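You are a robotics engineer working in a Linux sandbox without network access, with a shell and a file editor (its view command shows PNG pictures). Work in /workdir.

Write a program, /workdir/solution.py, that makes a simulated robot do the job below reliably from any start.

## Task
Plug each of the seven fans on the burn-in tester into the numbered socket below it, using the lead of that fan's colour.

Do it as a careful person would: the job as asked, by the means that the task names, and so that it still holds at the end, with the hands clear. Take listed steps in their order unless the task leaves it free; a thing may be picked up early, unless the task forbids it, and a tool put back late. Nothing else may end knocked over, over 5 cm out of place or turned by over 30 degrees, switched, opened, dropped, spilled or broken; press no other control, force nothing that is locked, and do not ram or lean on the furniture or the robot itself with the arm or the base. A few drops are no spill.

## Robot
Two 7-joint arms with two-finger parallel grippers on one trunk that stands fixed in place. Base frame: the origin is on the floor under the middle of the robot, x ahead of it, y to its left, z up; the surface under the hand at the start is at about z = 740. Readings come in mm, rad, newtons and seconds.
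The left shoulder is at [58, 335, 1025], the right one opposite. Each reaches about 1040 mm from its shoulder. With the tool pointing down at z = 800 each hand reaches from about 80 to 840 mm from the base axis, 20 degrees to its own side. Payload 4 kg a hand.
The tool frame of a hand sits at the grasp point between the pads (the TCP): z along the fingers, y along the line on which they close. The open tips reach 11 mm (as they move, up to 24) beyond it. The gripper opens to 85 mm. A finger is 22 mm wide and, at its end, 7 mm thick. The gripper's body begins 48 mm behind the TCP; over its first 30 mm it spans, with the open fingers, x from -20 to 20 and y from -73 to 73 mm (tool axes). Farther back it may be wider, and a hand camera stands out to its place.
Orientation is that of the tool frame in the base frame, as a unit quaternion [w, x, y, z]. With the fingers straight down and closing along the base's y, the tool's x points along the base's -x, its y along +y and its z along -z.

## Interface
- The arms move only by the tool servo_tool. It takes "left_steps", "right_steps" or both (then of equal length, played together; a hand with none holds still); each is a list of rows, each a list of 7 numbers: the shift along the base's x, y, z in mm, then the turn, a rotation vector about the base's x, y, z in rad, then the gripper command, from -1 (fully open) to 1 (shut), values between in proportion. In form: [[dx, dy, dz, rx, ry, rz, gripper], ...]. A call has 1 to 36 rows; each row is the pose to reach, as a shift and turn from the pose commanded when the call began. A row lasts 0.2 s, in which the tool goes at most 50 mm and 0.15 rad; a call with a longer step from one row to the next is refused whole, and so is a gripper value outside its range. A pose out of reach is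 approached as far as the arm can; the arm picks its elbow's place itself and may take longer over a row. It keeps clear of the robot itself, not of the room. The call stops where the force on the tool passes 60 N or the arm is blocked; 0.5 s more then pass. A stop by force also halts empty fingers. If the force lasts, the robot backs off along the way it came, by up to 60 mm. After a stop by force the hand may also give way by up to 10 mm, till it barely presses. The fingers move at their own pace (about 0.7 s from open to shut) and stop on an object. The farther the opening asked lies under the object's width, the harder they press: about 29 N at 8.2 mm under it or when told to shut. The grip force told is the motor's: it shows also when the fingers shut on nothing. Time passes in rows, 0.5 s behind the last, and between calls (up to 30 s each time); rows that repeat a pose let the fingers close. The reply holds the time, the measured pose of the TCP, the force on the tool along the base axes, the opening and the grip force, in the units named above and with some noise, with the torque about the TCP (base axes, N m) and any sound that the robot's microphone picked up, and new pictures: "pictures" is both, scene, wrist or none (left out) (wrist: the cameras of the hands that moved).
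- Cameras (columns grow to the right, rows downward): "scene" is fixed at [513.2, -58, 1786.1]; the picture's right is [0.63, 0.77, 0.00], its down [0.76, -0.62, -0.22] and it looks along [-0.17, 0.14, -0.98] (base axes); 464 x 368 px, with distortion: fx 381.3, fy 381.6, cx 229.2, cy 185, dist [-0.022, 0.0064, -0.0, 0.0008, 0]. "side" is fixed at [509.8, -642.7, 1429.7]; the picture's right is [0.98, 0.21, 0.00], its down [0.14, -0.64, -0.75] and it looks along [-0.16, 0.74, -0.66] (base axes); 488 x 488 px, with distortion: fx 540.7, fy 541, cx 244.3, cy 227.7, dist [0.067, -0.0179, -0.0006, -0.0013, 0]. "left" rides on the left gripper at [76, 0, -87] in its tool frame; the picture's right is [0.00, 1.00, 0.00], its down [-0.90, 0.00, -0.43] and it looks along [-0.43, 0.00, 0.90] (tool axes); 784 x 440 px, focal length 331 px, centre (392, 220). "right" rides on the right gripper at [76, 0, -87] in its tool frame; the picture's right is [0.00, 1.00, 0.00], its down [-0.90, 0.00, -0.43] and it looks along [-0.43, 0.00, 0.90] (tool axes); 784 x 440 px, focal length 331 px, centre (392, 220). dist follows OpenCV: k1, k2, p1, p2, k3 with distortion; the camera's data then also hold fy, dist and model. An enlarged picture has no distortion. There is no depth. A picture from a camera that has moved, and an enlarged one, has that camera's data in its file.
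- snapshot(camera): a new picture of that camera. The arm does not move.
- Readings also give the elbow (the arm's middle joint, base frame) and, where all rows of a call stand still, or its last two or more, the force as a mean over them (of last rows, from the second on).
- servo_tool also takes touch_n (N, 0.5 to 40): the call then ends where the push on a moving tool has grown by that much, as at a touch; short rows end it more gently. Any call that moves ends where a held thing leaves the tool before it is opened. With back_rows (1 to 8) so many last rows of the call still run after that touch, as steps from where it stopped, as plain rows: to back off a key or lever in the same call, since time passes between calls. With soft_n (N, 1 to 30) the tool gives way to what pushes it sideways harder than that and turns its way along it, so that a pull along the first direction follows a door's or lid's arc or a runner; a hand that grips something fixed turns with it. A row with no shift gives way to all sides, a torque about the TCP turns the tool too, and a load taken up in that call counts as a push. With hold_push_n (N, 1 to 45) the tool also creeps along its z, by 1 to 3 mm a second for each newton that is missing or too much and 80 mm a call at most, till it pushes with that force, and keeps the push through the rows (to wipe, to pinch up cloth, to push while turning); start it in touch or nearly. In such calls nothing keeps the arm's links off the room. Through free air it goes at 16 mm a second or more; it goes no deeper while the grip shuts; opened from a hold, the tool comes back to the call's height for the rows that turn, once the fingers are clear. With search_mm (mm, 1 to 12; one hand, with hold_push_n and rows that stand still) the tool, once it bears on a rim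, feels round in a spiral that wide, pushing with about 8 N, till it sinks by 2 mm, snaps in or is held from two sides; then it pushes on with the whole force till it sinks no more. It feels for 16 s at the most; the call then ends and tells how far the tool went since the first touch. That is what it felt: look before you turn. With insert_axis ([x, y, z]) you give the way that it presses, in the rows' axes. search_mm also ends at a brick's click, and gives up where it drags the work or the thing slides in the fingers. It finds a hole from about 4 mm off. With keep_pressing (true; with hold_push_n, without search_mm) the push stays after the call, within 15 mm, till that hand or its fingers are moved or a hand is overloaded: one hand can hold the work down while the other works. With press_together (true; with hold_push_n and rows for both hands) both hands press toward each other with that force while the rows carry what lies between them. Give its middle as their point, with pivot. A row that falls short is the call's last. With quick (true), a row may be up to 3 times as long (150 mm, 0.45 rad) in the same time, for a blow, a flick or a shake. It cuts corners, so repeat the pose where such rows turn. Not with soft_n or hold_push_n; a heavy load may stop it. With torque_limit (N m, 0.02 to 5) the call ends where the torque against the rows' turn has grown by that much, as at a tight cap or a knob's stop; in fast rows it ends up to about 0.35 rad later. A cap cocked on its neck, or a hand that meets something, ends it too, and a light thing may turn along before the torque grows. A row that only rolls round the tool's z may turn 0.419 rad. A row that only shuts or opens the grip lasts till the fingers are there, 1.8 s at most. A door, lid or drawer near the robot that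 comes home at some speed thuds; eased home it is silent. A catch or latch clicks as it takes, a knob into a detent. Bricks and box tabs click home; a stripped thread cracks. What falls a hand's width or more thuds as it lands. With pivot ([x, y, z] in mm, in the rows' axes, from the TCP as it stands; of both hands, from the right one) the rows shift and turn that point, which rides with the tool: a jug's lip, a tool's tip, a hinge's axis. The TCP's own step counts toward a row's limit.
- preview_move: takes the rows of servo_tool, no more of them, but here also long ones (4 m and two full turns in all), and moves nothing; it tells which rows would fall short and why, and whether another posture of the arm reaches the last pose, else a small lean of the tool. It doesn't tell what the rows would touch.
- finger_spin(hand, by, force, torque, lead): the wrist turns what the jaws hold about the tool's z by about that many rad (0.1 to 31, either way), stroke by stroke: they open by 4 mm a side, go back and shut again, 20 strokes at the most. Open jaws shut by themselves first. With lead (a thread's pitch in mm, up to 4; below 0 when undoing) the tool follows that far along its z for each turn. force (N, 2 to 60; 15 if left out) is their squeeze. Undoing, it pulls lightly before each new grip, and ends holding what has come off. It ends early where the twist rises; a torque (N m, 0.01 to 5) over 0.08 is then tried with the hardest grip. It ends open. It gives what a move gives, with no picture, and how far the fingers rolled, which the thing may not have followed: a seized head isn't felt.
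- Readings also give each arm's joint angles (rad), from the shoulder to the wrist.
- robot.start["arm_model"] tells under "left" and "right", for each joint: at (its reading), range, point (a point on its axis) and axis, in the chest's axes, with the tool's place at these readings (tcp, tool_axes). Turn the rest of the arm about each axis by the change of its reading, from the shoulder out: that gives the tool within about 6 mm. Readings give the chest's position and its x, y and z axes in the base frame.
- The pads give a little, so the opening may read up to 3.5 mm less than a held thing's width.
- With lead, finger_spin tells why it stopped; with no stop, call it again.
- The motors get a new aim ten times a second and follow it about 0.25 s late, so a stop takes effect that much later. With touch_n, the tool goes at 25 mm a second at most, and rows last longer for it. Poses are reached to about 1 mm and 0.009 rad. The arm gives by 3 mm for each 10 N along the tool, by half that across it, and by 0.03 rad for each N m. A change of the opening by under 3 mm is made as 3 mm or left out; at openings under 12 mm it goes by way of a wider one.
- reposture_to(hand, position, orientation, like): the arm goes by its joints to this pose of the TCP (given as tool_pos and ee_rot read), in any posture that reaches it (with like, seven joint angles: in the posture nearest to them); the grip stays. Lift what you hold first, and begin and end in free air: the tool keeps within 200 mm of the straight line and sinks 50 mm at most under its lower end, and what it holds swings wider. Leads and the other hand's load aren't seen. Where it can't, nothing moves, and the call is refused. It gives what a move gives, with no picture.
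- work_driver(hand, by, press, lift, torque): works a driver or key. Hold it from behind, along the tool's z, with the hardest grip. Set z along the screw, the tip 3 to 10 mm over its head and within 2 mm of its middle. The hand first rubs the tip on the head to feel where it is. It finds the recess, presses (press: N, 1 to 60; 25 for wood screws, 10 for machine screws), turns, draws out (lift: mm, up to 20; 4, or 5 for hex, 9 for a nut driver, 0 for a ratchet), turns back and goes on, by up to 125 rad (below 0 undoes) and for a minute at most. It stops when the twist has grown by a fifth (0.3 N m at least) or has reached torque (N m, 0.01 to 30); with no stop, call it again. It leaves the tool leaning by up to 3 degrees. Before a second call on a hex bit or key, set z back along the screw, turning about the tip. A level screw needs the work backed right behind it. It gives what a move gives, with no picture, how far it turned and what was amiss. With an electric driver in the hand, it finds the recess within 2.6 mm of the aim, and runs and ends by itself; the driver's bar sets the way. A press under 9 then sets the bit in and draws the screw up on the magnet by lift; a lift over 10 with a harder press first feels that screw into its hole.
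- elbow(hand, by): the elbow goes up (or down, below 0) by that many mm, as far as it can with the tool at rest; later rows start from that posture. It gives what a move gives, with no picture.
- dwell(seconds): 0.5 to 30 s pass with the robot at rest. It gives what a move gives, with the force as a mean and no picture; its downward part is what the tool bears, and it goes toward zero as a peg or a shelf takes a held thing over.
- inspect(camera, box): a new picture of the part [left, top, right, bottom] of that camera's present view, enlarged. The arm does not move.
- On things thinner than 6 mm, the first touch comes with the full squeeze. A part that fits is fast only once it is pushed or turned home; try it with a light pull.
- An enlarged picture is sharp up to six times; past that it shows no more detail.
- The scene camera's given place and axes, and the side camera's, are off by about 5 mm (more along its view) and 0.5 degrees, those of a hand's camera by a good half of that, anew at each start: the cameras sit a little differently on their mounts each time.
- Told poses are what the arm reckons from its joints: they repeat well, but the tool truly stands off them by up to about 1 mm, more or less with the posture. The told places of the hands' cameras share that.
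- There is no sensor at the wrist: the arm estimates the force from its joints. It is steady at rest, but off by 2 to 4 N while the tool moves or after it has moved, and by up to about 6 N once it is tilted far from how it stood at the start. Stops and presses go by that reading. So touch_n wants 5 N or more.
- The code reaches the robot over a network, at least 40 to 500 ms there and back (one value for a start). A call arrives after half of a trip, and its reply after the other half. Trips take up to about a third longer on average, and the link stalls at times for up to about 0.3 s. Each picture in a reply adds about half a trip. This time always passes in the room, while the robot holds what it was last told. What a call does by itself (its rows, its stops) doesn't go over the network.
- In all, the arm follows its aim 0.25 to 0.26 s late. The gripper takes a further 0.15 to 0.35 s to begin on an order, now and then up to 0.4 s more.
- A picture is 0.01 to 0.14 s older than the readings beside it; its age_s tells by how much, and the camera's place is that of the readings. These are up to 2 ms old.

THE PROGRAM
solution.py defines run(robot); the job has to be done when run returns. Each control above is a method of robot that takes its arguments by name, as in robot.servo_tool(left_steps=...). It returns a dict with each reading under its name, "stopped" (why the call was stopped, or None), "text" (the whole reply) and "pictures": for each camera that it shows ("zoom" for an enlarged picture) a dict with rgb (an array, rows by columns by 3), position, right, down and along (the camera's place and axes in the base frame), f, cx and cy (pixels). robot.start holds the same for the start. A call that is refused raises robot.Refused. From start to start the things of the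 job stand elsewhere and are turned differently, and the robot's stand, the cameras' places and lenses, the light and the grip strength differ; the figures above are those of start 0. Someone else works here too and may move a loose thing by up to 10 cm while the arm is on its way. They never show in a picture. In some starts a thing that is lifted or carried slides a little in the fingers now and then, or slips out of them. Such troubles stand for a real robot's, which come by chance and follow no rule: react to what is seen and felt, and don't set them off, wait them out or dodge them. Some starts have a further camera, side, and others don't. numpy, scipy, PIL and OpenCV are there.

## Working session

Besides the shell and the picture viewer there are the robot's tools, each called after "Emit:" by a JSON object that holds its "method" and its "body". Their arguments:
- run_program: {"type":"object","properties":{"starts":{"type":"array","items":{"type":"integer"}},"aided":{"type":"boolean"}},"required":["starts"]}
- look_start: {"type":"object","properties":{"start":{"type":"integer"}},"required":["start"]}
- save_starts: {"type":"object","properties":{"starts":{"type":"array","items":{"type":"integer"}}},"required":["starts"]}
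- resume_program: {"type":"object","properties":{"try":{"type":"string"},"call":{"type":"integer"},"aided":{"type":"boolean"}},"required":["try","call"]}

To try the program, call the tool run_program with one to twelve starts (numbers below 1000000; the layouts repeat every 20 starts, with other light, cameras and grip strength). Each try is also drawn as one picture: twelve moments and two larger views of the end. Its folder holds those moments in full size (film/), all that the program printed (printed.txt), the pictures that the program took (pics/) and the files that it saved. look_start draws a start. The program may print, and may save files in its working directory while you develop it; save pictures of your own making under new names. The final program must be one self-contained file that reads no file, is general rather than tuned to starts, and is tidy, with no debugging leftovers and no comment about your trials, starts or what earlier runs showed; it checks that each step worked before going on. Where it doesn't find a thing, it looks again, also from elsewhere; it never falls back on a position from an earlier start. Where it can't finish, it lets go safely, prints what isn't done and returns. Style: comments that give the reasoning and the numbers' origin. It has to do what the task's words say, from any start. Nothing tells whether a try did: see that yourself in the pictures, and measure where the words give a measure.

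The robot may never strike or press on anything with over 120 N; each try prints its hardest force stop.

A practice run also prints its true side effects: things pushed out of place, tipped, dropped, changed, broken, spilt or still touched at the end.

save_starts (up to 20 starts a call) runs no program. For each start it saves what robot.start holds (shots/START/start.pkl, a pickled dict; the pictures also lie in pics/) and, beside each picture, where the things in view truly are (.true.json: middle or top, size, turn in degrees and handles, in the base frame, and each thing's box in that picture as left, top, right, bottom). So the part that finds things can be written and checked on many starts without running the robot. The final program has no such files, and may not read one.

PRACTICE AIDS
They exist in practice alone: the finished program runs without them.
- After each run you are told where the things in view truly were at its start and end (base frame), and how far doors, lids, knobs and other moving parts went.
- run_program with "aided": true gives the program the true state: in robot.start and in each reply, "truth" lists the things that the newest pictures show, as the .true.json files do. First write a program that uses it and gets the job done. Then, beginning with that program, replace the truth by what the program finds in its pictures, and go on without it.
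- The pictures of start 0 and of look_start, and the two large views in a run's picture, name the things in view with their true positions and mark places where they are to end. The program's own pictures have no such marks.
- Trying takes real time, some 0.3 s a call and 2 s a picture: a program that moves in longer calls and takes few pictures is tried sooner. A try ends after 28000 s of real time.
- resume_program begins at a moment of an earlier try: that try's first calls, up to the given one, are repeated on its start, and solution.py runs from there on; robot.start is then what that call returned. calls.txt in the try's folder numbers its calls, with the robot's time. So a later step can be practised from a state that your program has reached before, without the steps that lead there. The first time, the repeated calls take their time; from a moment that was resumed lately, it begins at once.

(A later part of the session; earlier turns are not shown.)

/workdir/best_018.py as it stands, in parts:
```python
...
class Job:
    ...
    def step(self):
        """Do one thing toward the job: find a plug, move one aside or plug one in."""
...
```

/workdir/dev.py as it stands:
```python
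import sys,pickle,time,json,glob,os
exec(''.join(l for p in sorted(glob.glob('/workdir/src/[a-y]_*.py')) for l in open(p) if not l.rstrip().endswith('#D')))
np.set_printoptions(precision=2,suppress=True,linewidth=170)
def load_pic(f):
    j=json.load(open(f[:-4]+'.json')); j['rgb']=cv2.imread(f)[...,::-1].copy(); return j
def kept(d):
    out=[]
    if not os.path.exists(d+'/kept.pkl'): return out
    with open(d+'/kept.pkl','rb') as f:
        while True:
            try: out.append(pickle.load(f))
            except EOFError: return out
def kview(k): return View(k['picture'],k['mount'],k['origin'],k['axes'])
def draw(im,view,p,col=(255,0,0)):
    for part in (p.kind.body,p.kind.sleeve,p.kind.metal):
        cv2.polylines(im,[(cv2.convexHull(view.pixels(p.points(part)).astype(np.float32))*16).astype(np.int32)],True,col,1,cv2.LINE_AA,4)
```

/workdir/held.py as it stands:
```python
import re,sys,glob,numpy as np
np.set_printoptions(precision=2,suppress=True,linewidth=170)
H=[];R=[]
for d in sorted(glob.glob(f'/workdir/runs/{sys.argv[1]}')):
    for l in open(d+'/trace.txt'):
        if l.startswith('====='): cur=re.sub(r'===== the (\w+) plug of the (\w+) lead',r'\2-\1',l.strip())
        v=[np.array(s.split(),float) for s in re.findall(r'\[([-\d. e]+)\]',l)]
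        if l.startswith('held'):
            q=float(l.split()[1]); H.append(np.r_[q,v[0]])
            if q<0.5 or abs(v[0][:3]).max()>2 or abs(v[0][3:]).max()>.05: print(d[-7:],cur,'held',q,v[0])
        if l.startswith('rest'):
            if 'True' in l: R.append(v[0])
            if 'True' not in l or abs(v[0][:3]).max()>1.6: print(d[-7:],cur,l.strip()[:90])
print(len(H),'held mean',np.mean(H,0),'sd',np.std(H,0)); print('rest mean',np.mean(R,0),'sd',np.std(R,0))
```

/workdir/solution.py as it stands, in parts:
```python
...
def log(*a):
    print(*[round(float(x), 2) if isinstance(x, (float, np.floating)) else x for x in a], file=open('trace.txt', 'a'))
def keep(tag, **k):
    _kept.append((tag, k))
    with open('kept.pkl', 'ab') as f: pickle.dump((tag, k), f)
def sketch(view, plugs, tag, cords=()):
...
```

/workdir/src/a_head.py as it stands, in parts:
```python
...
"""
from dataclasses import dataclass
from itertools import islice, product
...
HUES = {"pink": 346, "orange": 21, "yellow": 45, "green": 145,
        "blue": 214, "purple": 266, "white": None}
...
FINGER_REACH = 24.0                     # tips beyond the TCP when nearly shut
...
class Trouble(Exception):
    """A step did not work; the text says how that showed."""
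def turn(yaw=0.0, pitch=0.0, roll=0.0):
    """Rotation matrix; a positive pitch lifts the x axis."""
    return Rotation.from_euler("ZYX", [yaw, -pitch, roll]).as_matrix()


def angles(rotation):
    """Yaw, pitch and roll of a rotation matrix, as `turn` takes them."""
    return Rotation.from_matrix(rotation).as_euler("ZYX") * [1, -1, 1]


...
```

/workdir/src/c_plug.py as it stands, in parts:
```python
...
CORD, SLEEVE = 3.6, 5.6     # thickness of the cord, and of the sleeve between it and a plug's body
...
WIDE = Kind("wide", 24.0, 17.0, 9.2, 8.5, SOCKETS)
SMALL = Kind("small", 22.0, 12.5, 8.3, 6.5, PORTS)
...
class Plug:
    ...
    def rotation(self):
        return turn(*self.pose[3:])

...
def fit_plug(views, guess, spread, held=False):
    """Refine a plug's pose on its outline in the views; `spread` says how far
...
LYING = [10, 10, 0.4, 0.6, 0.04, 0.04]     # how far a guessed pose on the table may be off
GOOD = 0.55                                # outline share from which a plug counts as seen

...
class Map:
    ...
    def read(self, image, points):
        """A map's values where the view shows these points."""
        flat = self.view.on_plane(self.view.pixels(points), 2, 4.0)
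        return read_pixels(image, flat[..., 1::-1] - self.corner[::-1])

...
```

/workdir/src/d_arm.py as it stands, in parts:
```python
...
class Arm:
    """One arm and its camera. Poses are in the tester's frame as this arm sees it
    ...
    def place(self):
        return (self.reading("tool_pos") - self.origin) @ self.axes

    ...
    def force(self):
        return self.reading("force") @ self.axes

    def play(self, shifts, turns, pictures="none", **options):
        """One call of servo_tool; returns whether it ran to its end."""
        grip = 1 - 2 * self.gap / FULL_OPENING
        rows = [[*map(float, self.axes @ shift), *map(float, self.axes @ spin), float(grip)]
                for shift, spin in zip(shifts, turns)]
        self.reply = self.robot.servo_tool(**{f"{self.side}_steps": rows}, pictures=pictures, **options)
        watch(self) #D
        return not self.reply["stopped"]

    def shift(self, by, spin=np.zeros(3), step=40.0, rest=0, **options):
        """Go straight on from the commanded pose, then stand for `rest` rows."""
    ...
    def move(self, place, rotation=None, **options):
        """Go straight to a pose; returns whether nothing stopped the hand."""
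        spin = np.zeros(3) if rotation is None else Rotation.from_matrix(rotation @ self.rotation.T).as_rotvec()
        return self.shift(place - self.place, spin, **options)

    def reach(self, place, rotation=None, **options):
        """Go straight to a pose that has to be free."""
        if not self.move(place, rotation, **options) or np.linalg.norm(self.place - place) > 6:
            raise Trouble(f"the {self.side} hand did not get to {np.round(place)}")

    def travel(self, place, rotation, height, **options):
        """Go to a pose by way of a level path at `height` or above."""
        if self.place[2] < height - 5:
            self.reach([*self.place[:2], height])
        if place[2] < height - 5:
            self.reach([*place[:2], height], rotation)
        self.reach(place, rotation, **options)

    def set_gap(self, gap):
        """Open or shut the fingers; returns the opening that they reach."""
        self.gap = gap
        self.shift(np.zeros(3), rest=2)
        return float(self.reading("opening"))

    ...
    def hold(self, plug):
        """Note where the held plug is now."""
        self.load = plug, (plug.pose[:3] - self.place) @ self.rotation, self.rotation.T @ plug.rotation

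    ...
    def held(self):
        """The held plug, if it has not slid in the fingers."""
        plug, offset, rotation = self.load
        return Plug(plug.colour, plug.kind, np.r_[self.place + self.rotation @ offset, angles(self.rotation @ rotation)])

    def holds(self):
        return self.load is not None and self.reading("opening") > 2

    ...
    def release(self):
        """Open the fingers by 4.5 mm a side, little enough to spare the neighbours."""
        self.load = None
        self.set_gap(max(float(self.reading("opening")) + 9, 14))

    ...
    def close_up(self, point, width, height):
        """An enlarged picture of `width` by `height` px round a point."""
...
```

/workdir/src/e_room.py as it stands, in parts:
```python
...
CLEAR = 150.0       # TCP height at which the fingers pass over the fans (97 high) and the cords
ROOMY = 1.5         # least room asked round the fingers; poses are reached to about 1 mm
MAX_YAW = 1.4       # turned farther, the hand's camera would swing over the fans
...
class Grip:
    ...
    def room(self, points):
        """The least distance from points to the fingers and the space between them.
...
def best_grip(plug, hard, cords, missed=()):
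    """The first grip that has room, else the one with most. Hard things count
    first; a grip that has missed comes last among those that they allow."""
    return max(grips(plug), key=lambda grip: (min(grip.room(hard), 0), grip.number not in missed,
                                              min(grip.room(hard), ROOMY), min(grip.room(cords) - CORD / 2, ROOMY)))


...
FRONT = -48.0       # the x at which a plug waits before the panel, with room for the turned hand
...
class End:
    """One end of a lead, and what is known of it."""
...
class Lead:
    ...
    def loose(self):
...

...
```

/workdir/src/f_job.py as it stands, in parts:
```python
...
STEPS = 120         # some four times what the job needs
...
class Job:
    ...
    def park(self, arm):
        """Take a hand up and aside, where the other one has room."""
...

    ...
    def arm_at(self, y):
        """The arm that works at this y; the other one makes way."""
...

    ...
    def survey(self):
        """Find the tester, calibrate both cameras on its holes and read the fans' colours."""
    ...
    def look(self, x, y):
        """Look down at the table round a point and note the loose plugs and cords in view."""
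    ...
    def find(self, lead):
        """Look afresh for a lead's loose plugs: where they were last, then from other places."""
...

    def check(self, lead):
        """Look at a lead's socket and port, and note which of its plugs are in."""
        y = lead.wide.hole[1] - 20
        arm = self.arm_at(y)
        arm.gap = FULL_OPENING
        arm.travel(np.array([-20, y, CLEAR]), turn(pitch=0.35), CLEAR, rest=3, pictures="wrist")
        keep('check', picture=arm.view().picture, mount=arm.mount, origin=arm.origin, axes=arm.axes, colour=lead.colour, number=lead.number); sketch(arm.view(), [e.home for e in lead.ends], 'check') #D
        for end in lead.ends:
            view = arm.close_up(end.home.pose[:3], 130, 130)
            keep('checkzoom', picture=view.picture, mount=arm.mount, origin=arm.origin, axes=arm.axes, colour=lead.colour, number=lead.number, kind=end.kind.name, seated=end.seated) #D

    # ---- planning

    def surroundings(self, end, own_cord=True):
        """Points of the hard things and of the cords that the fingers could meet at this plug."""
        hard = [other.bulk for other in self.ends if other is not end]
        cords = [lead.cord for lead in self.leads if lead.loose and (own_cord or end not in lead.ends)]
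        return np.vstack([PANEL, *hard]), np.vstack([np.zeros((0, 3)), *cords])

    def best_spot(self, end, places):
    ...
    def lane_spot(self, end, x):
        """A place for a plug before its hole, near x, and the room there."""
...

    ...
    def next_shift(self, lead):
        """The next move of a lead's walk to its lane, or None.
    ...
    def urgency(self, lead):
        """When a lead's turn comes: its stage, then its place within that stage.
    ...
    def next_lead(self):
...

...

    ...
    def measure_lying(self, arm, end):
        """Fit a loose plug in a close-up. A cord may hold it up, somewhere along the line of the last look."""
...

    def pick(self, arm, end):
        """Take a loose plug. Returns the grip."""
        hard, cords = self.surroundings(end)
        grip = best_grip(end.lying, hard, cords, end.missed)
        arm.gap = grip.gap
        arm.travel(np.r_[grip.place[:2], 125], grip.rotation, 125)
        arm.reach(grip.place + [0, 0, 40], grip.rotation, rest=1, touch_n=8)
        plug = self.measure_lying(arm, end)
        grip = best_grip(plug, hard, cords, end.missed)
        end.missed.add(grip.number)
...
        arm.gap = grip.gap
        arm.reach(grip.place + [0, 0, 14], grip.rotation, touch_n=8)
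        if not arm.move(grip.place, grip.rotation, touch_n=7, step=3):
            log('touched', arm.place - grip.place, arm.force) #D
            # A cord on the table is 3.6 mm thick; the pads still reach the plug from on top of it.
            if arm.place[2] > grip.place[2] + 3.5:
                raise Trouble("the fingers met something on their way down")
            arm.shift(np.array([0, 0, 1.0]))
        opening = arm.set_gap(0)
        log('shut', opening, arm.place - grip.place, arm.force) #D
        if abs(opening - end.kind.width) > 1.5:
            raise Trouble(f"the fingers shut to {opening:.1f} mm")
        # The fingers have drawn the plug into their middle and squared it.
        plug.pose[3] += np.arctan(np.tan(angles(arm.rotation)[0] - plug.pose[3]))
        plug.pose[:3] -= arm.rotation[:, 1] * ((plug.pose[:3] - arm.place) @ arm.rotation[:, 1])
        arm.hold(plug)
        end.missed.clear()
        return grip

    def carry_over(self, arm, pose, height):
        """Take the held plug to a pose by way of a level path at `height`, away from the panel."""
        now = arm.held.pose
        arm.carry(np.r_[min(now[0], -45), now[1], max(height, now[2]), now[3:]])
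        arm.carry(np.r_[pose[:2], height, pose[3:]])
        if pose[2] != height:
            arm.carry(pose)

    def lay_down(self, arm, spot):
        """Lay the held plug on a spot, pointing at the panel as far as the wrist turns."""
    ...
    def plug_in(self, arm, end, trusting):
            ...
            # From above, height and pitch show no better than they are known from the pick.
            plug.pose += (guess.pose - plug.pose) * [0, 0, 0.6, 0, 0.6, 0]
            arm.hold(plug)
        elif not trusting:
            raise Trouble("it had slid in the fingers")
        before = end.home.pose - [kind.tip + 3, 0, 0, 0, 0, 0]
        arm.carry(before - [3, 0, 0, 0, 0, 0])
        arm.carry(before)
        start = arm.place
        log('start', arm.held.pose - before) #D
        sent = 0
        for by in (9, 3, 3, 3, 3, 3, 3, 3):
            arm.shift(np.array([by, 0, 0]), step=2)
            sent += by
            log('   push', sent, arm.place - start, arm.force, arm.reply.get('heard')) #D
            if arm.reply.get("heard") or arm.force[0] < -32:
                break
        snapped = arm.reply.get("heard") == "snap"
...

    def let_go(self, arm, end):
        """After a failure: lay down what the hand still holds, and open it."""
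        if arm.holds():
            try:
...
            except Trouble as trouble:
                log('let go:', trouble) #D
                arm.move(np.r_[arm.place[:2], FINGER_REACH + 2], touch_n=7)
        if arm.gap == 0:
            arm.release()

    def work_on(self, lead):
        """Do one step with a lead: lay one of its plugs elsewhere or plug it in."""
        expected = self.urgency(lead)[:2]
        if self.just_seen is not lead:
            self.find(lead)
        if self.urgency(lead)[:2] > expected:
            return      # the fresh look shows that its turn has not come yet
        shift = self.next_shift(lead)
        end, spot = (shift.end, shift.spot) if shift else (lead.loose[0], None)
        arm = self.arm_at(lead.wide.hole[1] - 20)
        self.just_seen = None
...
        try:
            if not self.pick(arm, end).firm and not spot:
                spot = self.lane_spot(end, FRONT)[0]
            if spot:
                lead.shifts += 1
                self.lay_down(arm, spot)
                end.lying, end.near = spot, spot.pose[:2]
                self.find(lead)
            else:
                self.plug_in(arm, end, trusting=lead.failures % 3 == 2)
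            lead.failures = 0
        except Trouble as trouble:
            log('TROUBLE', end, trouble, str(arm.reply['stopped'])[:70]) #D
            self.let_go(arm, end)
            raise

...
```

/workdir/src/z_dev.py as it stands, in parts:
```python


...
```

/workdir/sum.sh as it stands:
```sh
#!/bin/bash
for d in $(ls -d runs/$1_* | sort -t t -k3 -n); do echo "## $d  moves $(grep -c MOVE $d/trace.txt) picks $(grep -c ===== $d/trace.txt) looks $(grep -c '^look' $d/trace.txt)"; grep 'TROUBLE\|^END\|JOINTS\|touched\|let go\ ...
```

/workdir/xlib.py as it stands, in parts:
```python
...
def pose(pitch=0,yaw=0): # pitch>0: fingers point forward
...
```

View /workdir/v/a.png

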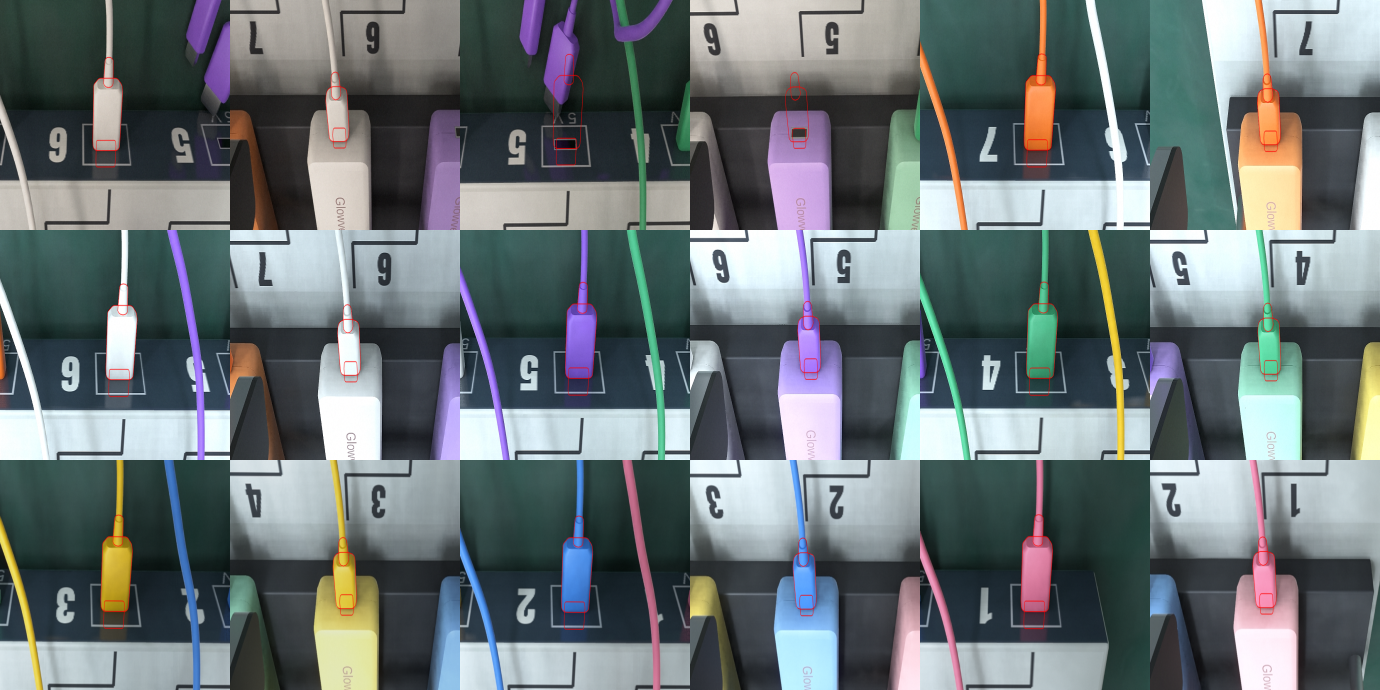

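```bash
cd /workdir && cat > jumps.py <<'E'
import re,sys,glob,numpy as np
for d in sorted(glob.glob(f'/workdir/runs/{sys.argv[1]}')):
    last={}; touched=set(); t=0
    try: L=open(d+'/trace.txt').read().splitlines()
    except: continue
    for i,l in enumerate(L):
        if l.startswith('====='): touched.add(re.search(r'of the (\w\w)',l)[1]); t=l.split()[-1]; who=re.sub(r'===== the (\w)\w+ plug of the (\w\w).*',r'\2\1',l)
        if l.startswith('look'):
            for m in re.finditer(r'(\w\w)([WS])\((-?\d+),(-?\d+),(-?\d+)',l):
                k=m[1]+m[2]; p=np.array([int(m[3]),int(m[4]),int(m[5])])
                if k in last and not last[k][1] and np.linalg.norm((p-last[k][0])[:2])>12: print(d[-11:],t,k,last[k][0],'->',p,L[i+1].split()[-1])
                last[k]=[p,False]
        for k in last:
            if l.startswith('=====') and k[:2]==who[:2]: last[k][1]=True
E
python jumps.py '02[12]_*'; python jumps.py '019_*'; python held.py '022_*'; grep -l 'slipped' runs/*/trace.txt
```

```text
/021_start1 112.6 piS [-114  -18  -31] -> [-111  -35  -31] s010
/021_start6 364.4 puW [-39   0 -19] -> [-15 -10 -34] s031
/022_start6 288.3 grS [-174   18  162] -> [-168    0  -40] s028
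/022_start9 143.5 blS [-119  -13  -14] -> [-126  -31  -32] s015
/019_start1 303.6 piS [-112  -27  -65] -> [-101  -51  -64] s028
/019_start2 520.6 whS [-36  -8 -18] -> [-16 -10 -25] s044
/019_start6 276.4 grS [-104   11    0] -> [-90   1  13] s025
/019_start9 353.3 blS [-119  -13  -14] -> [-129  -22  -69] s030
_start6 yellow-small  left 694.3 held 1.0 [ 0.37 -0.68  2.63 -0.   -0.05  0.  ]
_start9 purple-small  right 706.3 held 1.0 [ 0.37  0.78  2.15 -0.   -0.04 -0.  ]
112 held mean [ 0.94  0.01  0.08  0.14 -0.   -0.01  0.  ] sd [0.14 0.1  0.48 0.55 0.   0.01 0.  ]
rest mean [ 0.18  0.03  0.44  0.   -0.    0.  ] sd [0.43 0.36 0.3  0.   0.   0.  ]
```

```bash
cd /workdir && cat > t_chk2.py <<'E'
exec(open('/workdir/dev.py').read())
from multiprocessing import Pool
def one(d):
    R=[]
    for t,k in kept(d):
        if t!='checkzoom' or not k['seated']: continue
        v=kview(k); kd=WIDE if k['kind']=='wide' else SMALL
        e=End(k['number'],k['colour'],kd)
        row=[]
        for back in (-8,-6,-4,0,4,8):
            p=fit_plug([v],Plug(e.colour,kd,e.home.pose-[back,0,0,0,0,0]),[3,1,0.3,0.02,0.02,0.02])
            row.append((p.quality,p.pose[0]-e.home.pose[0]))
        R.append((k['colour'],k['kind'],np.array(row)))
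    return R
R=sum(Pool(8).map(one,sorted(glob.glob('runs/022_*'))),[])
for kd in ('wide','small'):
    for c in HUES:
        V=np.array([r[2] for r in R if r[0]==c and r[1]==kd])
        wrong=np.where(abs(V[:,:,1])>2,V[:,:,0],0)
        print(kd,c,'right q min',V[:,3,0].min().round(2),'wrong q max',wrong.max(0),'least margin',(V[:,3,0]-wrong.max(1)).min().round(2))
E
python t_chk2.py
```

```text
wide pink right q min 1.0 wrong q max [0.52 0.59 0.   0.   0.   0.49] least margin 0.41
wide orange right q min 1.0 wrong q max [0.49 0.58 0.   0.   0.   0.5 ] least margin 0.42
wide yellow right q min 1.0 wrong q max [0.52 0.58 0.   0.   0.   0.47] least margin 0.42
wide green right q min 0.84 wrong q max [0.62 0.62 0.54 0.   0.49 0.49] least margin 0.35
wide blue right q min 1.0 wrong q max [0.64 0.63 0.63 0.   0.   0.47] least margin 0.36
wide purple right q min 1.0 wrong q max [0.62 0.62 0.   0.   0.   0.47] least margin 0.38
wide white right q min 1.0 wrong q max [0.59 0.59 0.59 0.   0.   0.51] least margin 0.41
small pink right q min 0.62 wrong q max [0.49 0.   0.   0.   0.   0.53] least margin 0.28
small orange right q min 0.49 wrong q max [0.52 0.   0.   0.   0.   0.45] least margin 0.22
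small yellow right q min 0.63 wrong q max [0.49 0.   0.   0.   0.   0.56] least margin 0.29
small green right q min 0.96 wrong q max [0.52 0.   0.   0.   0.   0.52] least margin 0.46
small blue right q min 0.96 wrong q max [0.58 0.   0.   0.   0.   0.49] least margin 0.4
small purple right q min 0.99 wrong q max [0.57 0.   0.   0.   0.   0.51] least margin 0.43
small white right q min 0.99 wrong q max [0.58 0.   0.   0.   0.   0.5 ] least margin 0.4
```

```bash
cd /workdir && python - <<'E'
p='src/f_job.py'; s=open(p).read()
a=s.index('    def check(self, lead):'); b=s.index('    # ---- planning')
s=s[:a]+s[b:]
a=s.index('    def pick(self, arm, end):'); b=s.index('    def carry_over(self')
s=s[:a]+'''    def pick(self, arm, end):
        """Measure a loose plug from close by and take it. Returns the grip."""
        grip = best_grip(end.lying, *self.surroundings(end), end.missed)
        arm.gap = grip.gap
        arm.travel(np.r_[grip.place[:2], LOW], grip.rotation, LOW)
        arm.reach(grip.place + [0, 0, 40], grip.rotation, rest=1, touch_n=8)
        return self.grasp(arm, end, self.measure_lying(arm, end))

    def grasp(self, arm, end, plug):
        """Come down on a measured plug and shut the fingers. Returns the grip."""
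        hard, cords = self.surroundings(end)
        grip = best_grip(plug, hard, cords, end.missed)
        end.missed.add(grip.number)
        log('grip', grip.number, (grip.place - plug.pose[:3]) @ grip.rotation, angles(grip.rotation), grip.gap, grip.firm, grip.room(hard), grip.room(cords)) #D
        arm.gap = grip.gap
        arm.reach(grip.place + [0, 0, 14], grip.rotation, touch_n=8)
        if not arm.move(grip.place, grip.rotation, touch_n=7, step=3):
            log('touched', arm.place - grip.place, arm.force) #D
            # From on top of a cord the pads still reach the plug.
            if arm.place[2] > grip.place[2] + CORD:
                raise Trouble("the fingers met something on their way down")
        opening = arm.set_gap(0)
        log('shut', opening, arm.place - grip.place, arm.force) #D
        if abs(opening - end.kind.width) > 1.5:
            raise Trouble(f"the fingers shut to {opening:.1f} mm")
        # The fingers have drawn the plug into their middle and squared it.
        plug.pose[3] += np.arctan(np.tan(angles(arm.rotation)[0] - plug.pose[3]))
        plug.pose[:3] -= arm.rotation[:, 1] * ((plug.pose[:3] - arm.place) @ arm.rotation[:, 1])
        arm.hold(plug)
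        end.missed.clear()
        return grip

'''+s[b:]
a=s.index('        start = arm.place\n'); b=s.index('    def let_go(self')
s=s[:a]+'''        self.push_home(arm, end)

    def push_home(self, arm, end):
        """Push the held plug straight into its hole until it snaps, and let it go."""
        start, way = arm.place, end.home.pose[0] - arm.held.pose[0]
        sent = 0
        # The arm gives 1.5 mm for each 10 N, so steps of 3 mm raise the push gently up to
        # the 30 N that the stiffest push fit takes.
        for by in [max(way - 2, 1)] + [3] * 7:
            arm.shift(np.array([by, 0, 0]), step=2)
            sent += by
            log('   push', sent, arm.place - start, arm.force, arm.reply.get('heard')) #D
            snapped = "snap" in (arm.reply.get("heard") or "")
            if snapped or arm.force[0] < -32 or not arm.holds():
                break
        # Take the strain off first, or the hand would jump at the panel as it opens.
        arm.shift(np.array([arm.place[0] - start[0] - sent, 0, 0]), step=3)
        log('rest', snapped, arm.held.pose - end.home.pose, arm.force) #D
        if not snapped:
            arm.move(start + [min(way - end.kind.tip - 3, 0), 0, 0])
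            raise Trouble("it did not snap in")
        arm.release()
        end.seated, end.lying = True, None

'''+s[b:]
a=s.index('    def work_on(self, lead):')
s=s[:a]+'''    # ---- the steps

    def work_on(self, lead):
        """Do one step with a lead: lay one of its plugs elsewhere or plug it in."""
        expected = self.urgency(lead)[:2]
        if self.just_seen is not lead:
            self.find(lead)
        if self.urgency(lead)[:2] > expected:
            return      # the fresh look shows that its turn has not come yet
        shift = self.next_shift(lead)
        end, spot = (shift.end, shift.spot) if shift else (lead.loose[0], None)
        arm = self.arm_at(lead.wide.hole[1] - 20)
        self.just_seen = None
        log('=====', end, f'MOVE{shift.rank[0]}' if spot else '', arm.side, arm.reply['time']) #D
        with self.handling(arm, end):
            grip = self.pick(arm, end)
            if spot:
                self.lay_down(arm, spot)
                lead.shifts += 1
                end.near = spot.pose[:2]
            elif grip.firm:
                self.plug_in(arm, end, trusting=lead.failures % 3 == 2)
            else:
                end.missed.add(grip.number)
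                raise Trouble("there was no room for a firm grip")
        lead.failures = 0
        if spot:
            self.find(lead)

    def check(self, lead):
        """Look at a lead's socket and port and note which plugs are in; push home one that stands out."""
        y = lead.wide.hole[1] - 20
        for end in lead.ends:
            arm = self.arm_at(y)
            self.just_seen = None
            if np.linalg.norm(arm.place - [-20, y, CLEAR]) > 5:
                arm.travel(np.array([-20, y, CLEAR]), turn(pitch=0.35), CLEAR)
                arm.set_gap(40)
                keep('check', picture=arm.robot.snapshot(camera=arm.side)['pictures'][arm.side], number=lead.number) #D
            view = arm.close_up(end.home.pose[:3], 130, 130)
            plug = max((fit_plug([view], Plug(end.colour, end.kind, end.home.pose - [out, 0, 0, 0, 0, 0]), IN_HOLE)
                        for out in (0, 4, 8)), key=lambda plug: plug.quality)
            out = end.home.pose[0] - plug.pose[0]
            keep('checkzoom', picture=view.picture, mount=arm.mount, origin=arm.origin, axes=arm.axes, colour=lead.colour, number=lead.number, kind=end.kind.name, seated=end.seated) #D
            # Against its fan, half of a small plug's outline is faint; an empty hole scores under 0.2.
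            there = plug.quality > 0.35 and out < end.kind.tip + 1
            if (there and out < 2) != end.seated or there and out >= 2: log('CHECK', end, end.seated, plug.quality, out); sketch(view, plug, 'check') #D
            end.seated = there and out < 2
            if there:
                end.lying = None
            if there and not end.seated:
                with self.handling(arm, end):
                    arm.gap = end.kind.width + 9
                    arm.move(np.r_[plug.pose[:2], CLEAR], turn())
                    self.grasp(arm, end, plug)
                    self.push_home(arm, end)

    def attempt(self, step, lead):
        """Run a step; returns whether it went without trouble."""
        try:
            step(lead)
        except Trouble as trouble:
            print(f"Trouble with the {lead.colour} lead: {trouble}.") if lead.failures < 2 else None
            log('TROUBLE', lead.colour, trouble) #D
            lead.failures += 1
            return False
        return True

    def run(self):
        self.survey()
        for y in (-220, 0, 200):
            self.look(-90, y)
        for _ in range(STEPS):
            if lead := self.next_lead():
                if not self.attempt(self.work_on, lead):
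                    # What went wrong may have pulled at the plugs round about.
                    for other in self.leads[max(lead.number - 1, 0):lead.number + 2]:
                        if other is lead or len(other.loose) < 2:
                            self.attempt(self.check, other)
            else:
                for lead in self.leads[::-1]:
                    self.attempt(self.check, lead)
                if not self.next_lead():
                    break

    def finish(self):
        """Take the hands away and tell how the job stands."""
        for arm in (self.left, self.right):
            if arm is self.busy:
                self.park(arm)
        undone = [str(end) for end in self.ends if not end.seated]
        log('END', undone, self.busy.reply['time']) #D
        if not self.leads:
            print("No fan is plugged in.")
        elif undone:
            print("Not plugged in:", "; ".join(undone) + ".")
        else:
            print("All seven fans are plugged in.")


def run(robot):
    job = Job(robot)
    try:
        job.run()
    except Trouble as trouble:
        print(f"Stopped: {trouble}.")
    job.finish()
'''
a=s.index('    def let_go(self'); b=s.index('    # ---- the steps')
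s=s[:a]+'''    @contextmanager
    def handling(self, arm, end):
        """If the handling of a plug fails, lay down what the hand still holds and open it."""
        try:
            yield
        except Trouble as trouble:
            log('failed', end, trouble, str(arm.reply['stopped'])[:70]) #D
            if arm.holds():
                try:
                    self.lay_down(arm, self.lane_spot(end, FRONT)[0])
                except Trouble as trouble:
                    log('let go:', trouble) #D
                    arm.move(np.r_[arm.place[:2], FINGER_REACH + 2], touch_n=7)
            if arm.gap == 0:
                arm.release()
            raise

'''+s[b:]
open(p,'w').write(s)
p='src/a_head.py'; s=open(p).read()
s=s.replace('from dataclasses','from contextlib import contextmanager\nfrom dataclasses')
open(p,'w').write(s)
p='src/c_plug.py'; s=open(p).read()
s=s.replace('''GOOD = 0.55 ''','''IN_HOLE = [3, 1, 0.3, 0.02, 0.02, 0.02]    # and one in a socket or port
GOOD = 0.55 ''')
open(p,'w').write(s)
p='src/e_room.py'; s=open(p).read()
s=s.replace('''ROOMY = 1.5 ''','''LOW = 125.0         # the same for a hand that is level and nearly shut
ROOMY = 1.5 ''')
open(p,'w').write(s)
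p='src/d_arm.py'; s=open(p).read()
s=s.replace('''        self.reply = self.robot.servo_tool(**{f"{self.side}_steps": rows}, pictures=pictures, **options)
''','''        try:
            self.reply = self.robot.servo_tool(**{f"{self.side}_steps": rows}, pictures=pictures, **options)
        except self.robot.Refused as refusal:
            raise Trouble(f"a move was refused ({refusal})") from refusal
''')
open(p,'w').write(s)
E
cat > faults.py <<'E'


_play = Arm.play
_done = set()
# (colour, kind): (x at which it triggers, least z, further shift before the slip)
FAULTS = {('pink','small'):(20,70,0), ('blue','small'):(34,70,0), ('yellow','small'):(-50,70,15), ('green','small'):(-50,70,35),
          ('purple','small'):(-50,70,55), ('white','small'):(20,70,0), ('blue','wide'):(-60,40,0), ('green','wide'):(-25,25,0), ('white','wide'):(-17,25,0)}
def play(self, *a, **k):
    r = _play(self, *a, **k)
    if self.load:
        p = self.held; key = p.colour, p.kind.name
        if key in FAULTS and key not in _done and p.pose[0] > FAULTS[key][0] and p.pose[2] > FAULTS[key][1]:
            _done.add(key)
            if FAULTS[key][2]: self.shift(np.array([FAULTS[key][2], 0, 0]))
            log('FAULT', key, self.held.pose[:3])
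            self.set_gap(p.kind.width + 5); self.shift(np.array([0, 0, 8.0]), rest=3); self.set_gap(0)
    return r
Arm.play = play
E
python build.py && cat faults.py >> solution.py && sed -i "s/grep 'TROUBLE/grep 'FAULT\\\\|TROUBLE/" sum.sh && cat sum.sh | cut -c1-330
```

```text
1250 lines
#!/bin/bash
for d in $(ls -d runs/$1_* | sort -t t -k3 -n); do echo "## $d  moves $(grep -c MOVE $d/trace.txt) picks $(grep -c ===== $d/trace.txt) looks $(grep -c '^look' $d/trace.txt)"; grep 'FAULT\|TROUBLE\|^END\|JOINTS\|touched\|let go\|CHECK' $d/trace.txt | sed 's/  */ /g; s/\[ /[/g; s/the \(wide\|small\) plug of the \([a-z]*\) lead/\2-
```

Emit:
{"method": "run_program", "body": {"starts": [3,18]}}

```text
start 3: the program ran to its end; ended at 1160 s after 863 calls; force stops 0; side effects: none; picture: runs/023_start3/film.png
truly, at the start (base frame, mm): test lead middle [391.0, 302.0, 742.0]; wide plug middle [468.0, 288.0, 744.0], turned -115.0 degrees; small plug middle [451.0, 252.0, 744.0], turned -115.0 degrees; test lead middle [417.0, 191.0, 742.0]; wide plug middle [495.0, 203.0, 744.0], turned -97.0 degrees; small plug middle [491.0, 163.0, 744.0], turned -97.0 degrees; test lead middle [436.0, 108.0, 742.0]; wide plug middle [513.0, 126.0, 744.0], turned -91.0 degrees; small plug middle [512.0, 86.0, 744.0], turned -91.0 degrees; test lead middle [426.0, 23.0, 742.0]; wide plug middle [502.0, 43.0, 744.0], turned -90.0 degrees; small plug middle [502.0, 3.0, 744.0], turned -90.0 degrees; test lead middle [473.0, -69.0, 742.0]; wide plug middle [542.0, -32.0, 744.0], turned -77.0 degrees; small plug middle [551.0, -71.0, 744.0], turned -77.0 degrees; test lead middle [434.0, -142.0, 742.0]
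truly, at the end (base frame, mm): test lead middle [530.0, 252.0, 797.0]; wide plug middle [574.0, 290.0, 770.0], turned -90.0 degrees; small plug middle [624.0, 250.0, 822.0], turned -90.0 degrees; test lead middle [530.0, 172.0, 797.0]; wide plug middle [574.0, 210.0, 770.0], turned -90.0 degrees; small plug middle [624.0, 170.0, 822.0], turned -90.0 degrees; test lead middle [529.0, 92.0, 797.0]; wide plug middle [574.0, 130.0, 770.0], turned -90.0 degrees; small plug middle [624.0, 90.0, 822.0], turned -90.0 degrees; test lead middle [530.0, 12.0, 797.0]; wide plug middle [574.0, 50.0, 770.0], turned -90.0 degrees; small plug middle [624.0, 10.0, 822.0], turned -90.0 degrees; test lead middle [529.0, -67.0, 797.0]; wide plug middle [574.0, -30.0, 770.0], turned -90.0 degrees; small plug middle [624.0, -70.0, 822.0], turned -90.0 degrees; test lead middle [530.0, -148.0, 798.0]
Trouble with the white lead: it did not snap in.
Trouble with the green lead: it slipped out of the fingers.
Trouble with the blue lead: it slipped out of the fingers.
Trouble with the pink lead: it slipped out of the fingers.
Trouble with the blue lead: it did not snap in.
Trouble with the blue lead: there was no room for a firm grip.
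Trouble with the yellow lead: it did not snap in.
Trouble with the yellow lead: it slipped out of the fingers.
Trouble with the yellow lead: there was no room for a firm grip.
Trouble with the green lead: it slipped out of the fingers.
Trouble with the green lead: there was no room for a firm grip.
Trouble with the purple lead: it slipped out of the fingers.
Trouble with the purple lead: there was no room for a firm grip.
Trouble with the white lead: it slipped out of the fingers.
All seven fans are plugged in.

start 18: the program ran to its end; ended at 1359 s after 852 calls; force stops 0; side effects: none; picture: runs/023_start18/film.png
truly, at the start (base frame, mm): test lead middle [447.0, 442.0, 742.0]; wide plug middle [526.0, 440.0, 744.0], turned -107.0 degrees; small plug middle [514.0, 402.0, 744.0], turned -107.0 degrees; test lead middle [478.0, 284.0, 742.0]; wide plug middle [553.0, 308.0, 744.0], turned -88.0 degrees; small plug middle [555.0, 268.0, 744.0], turned -88.0 degrees; test lead middle [413.0, 167.0, 742.0]; wide plug middle [467.0, 224.0, 744.0], turned -58.0 degrees; small plug middle [488.0, 190.0, 744.0], turned -58.0 degrees; test lead middle [460.0, 119.0, 742.0]; wide plug middle [533.0, 149.0, 744.0], turned -83.0 degrees; small plug middle [537.0, 110.0, 744.0], turned -83.0 degrees; test lead middle [453.0, 47.0, 742.0]; wide plug middle [530.0, 64.0, 744.0], turned -93.0 degrees; small plug middle [528.0, 24.0, 744.0], turned -93.0 degrees; test lead middle [459.0, -37.0, 742.0]
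truly, at the end (base frame, mm): test lead middle [530.0, 352.0, 797.0]; wide plug middle [574.0, 390.0, 770.0], turned -90.0 degrees; small plug middle [624.0, 350.0, 822.0], turned -90.0 degrees; test lead middle [530.0, 272.0, 798.0]; wide plug middle [574.0, 310.0, 770.0], turned -90.0 degrees; small plug middle [624.0, 270.0, 822.0], turned -90.0 degrees; test lead middle [529.0, 192.0, 797.0]; wide plug middle [574.0, 230.0, 770.0], turned -90.0 degrees; small plug middle [624.0, 190.0, 822.0], turned -90.0 degrees; test lead middle [530.0, 112.0, 797.0]; wide plug middle [574.0, 150.0, 770.0], turned -90.0 degrees; small plug middle [624.0, 110.0, 822.0], turned -90.0 degrees; test lead middle [530.0, 32.0, 796.0]; wide plug middle [574.0, 70.0, 770.0], turned -90.0 degrees; small plug middle [624.0, 30.0, 822.0], turned -90.0 degrees; test lead middle [530.0, -48.0, 797.0]
Trouble with the white lead: it did not snap in.
Trouble with the green lead: it slipped out of the fingers.
Trouble with the blue lead: it slipped out of the fingers.
Trouble with the pink lead: it slipped out of the fingers.
Trouble with the blue lead: it did not snap in.
Trouble with the blue lead: there was no room for a firm grip.
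Trouble with the yellow lead: it slipped out of the fingers.
Trouble with the yellow lead: there was no room for a firm grip.
Trouble with the green lead: it slipped out of the fingers.
Trouble with the green lead: it was not seen on the table.
Trouble with the purple lead: it slipped out of the fingers.
Trouble with the white lead: it slipped out of the fingers.
All seven fans are plugged in.
```

```bash
cd /workdir && ls && wc -l src/*.py && cat build.py && cat faults.py
```

```text
ba0.pkl
ba0.py
ba1.pkl
ba1.py
best_018.py
best_022.py
build.py
crop.py
dev.py
drift.py
faults.py
fin.py
fitdims.py
held.py
jumps.py
looks.py
m2.py
mont.py
old_e_job.py
old_f_job_020.py
pics
runs
shots
show.sh
sol_021.py
solution.py
src
start0
sum.sh
t3.py
t_chk.py
t_chk2.py
t_cord.py
t_det.py
t_det2.py
t_plan.py
t_top.py
tr.sh
tri.py
v
vis0.py
xlib.py
   75 src/a_head.py
  197 src/b_view.py
  229 src/c_plug.py
  130 src/d_arm.py
  150 src/e_room.py
  446 src/f_job.py
   23 src/z_dev.py
 1250 total
import sys,re,glob
final=len(sys.argv)>1 and sys.argv[1]=='final'
parts=sorted(glob.glob('/workdir/src/[a-y]_*.py'))
t=''.join(open(p).read() for p in parts)
if final: t=''.join(l for l in t.splitlines(True) if not l.rstrip().endswith('#D'))
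else: t+=open('/workdir/src/z_dev.py').read()
open('/workdir/solution.py','w').write(t); compile(t,'solution.py','exec'); print(len(t.splitlines()),'lines')


_play = Arm.play
_done = set()
# (colour, kind): (x at which it triggers, least z, further shift before the slip)
FAULTS = {('pink','small'):(20,70,0), ('blue','small'):(34,70,0), ('yellow','small'):(-50,70,15), ('green','small'):(-50,70,35),
          ('purple','small'):(-50,70,55), ('white','small'):(20,70,0), ('blue','wide'):(-60,40,0), ('green','wide'):(-25,25,0), ('white','wide'):(-17,25,0)}
def play(self, *a, **k):
    r = _play(self, *a, **k)
    if self.load:
        p = self.held; key = p.colour, p.kind.name
        if key in FAULTS and key not in _done and p.pose[0] > FAULTS[key][0] and p.pose[2] > FAULTS[key][1]:
            _done.add(key)
            if FAULTS[key][2]: self.shift(np.array([FAULTS[key][2], 0, 0]))
            log('FAULT', key, self.held.pose[:3])
            self.set_gap(p.kind.width + 5); self.shift(np.array([0, 0, 8.0]), rest=3); self.set_gap(0)
    return r
Arm.play = play
```

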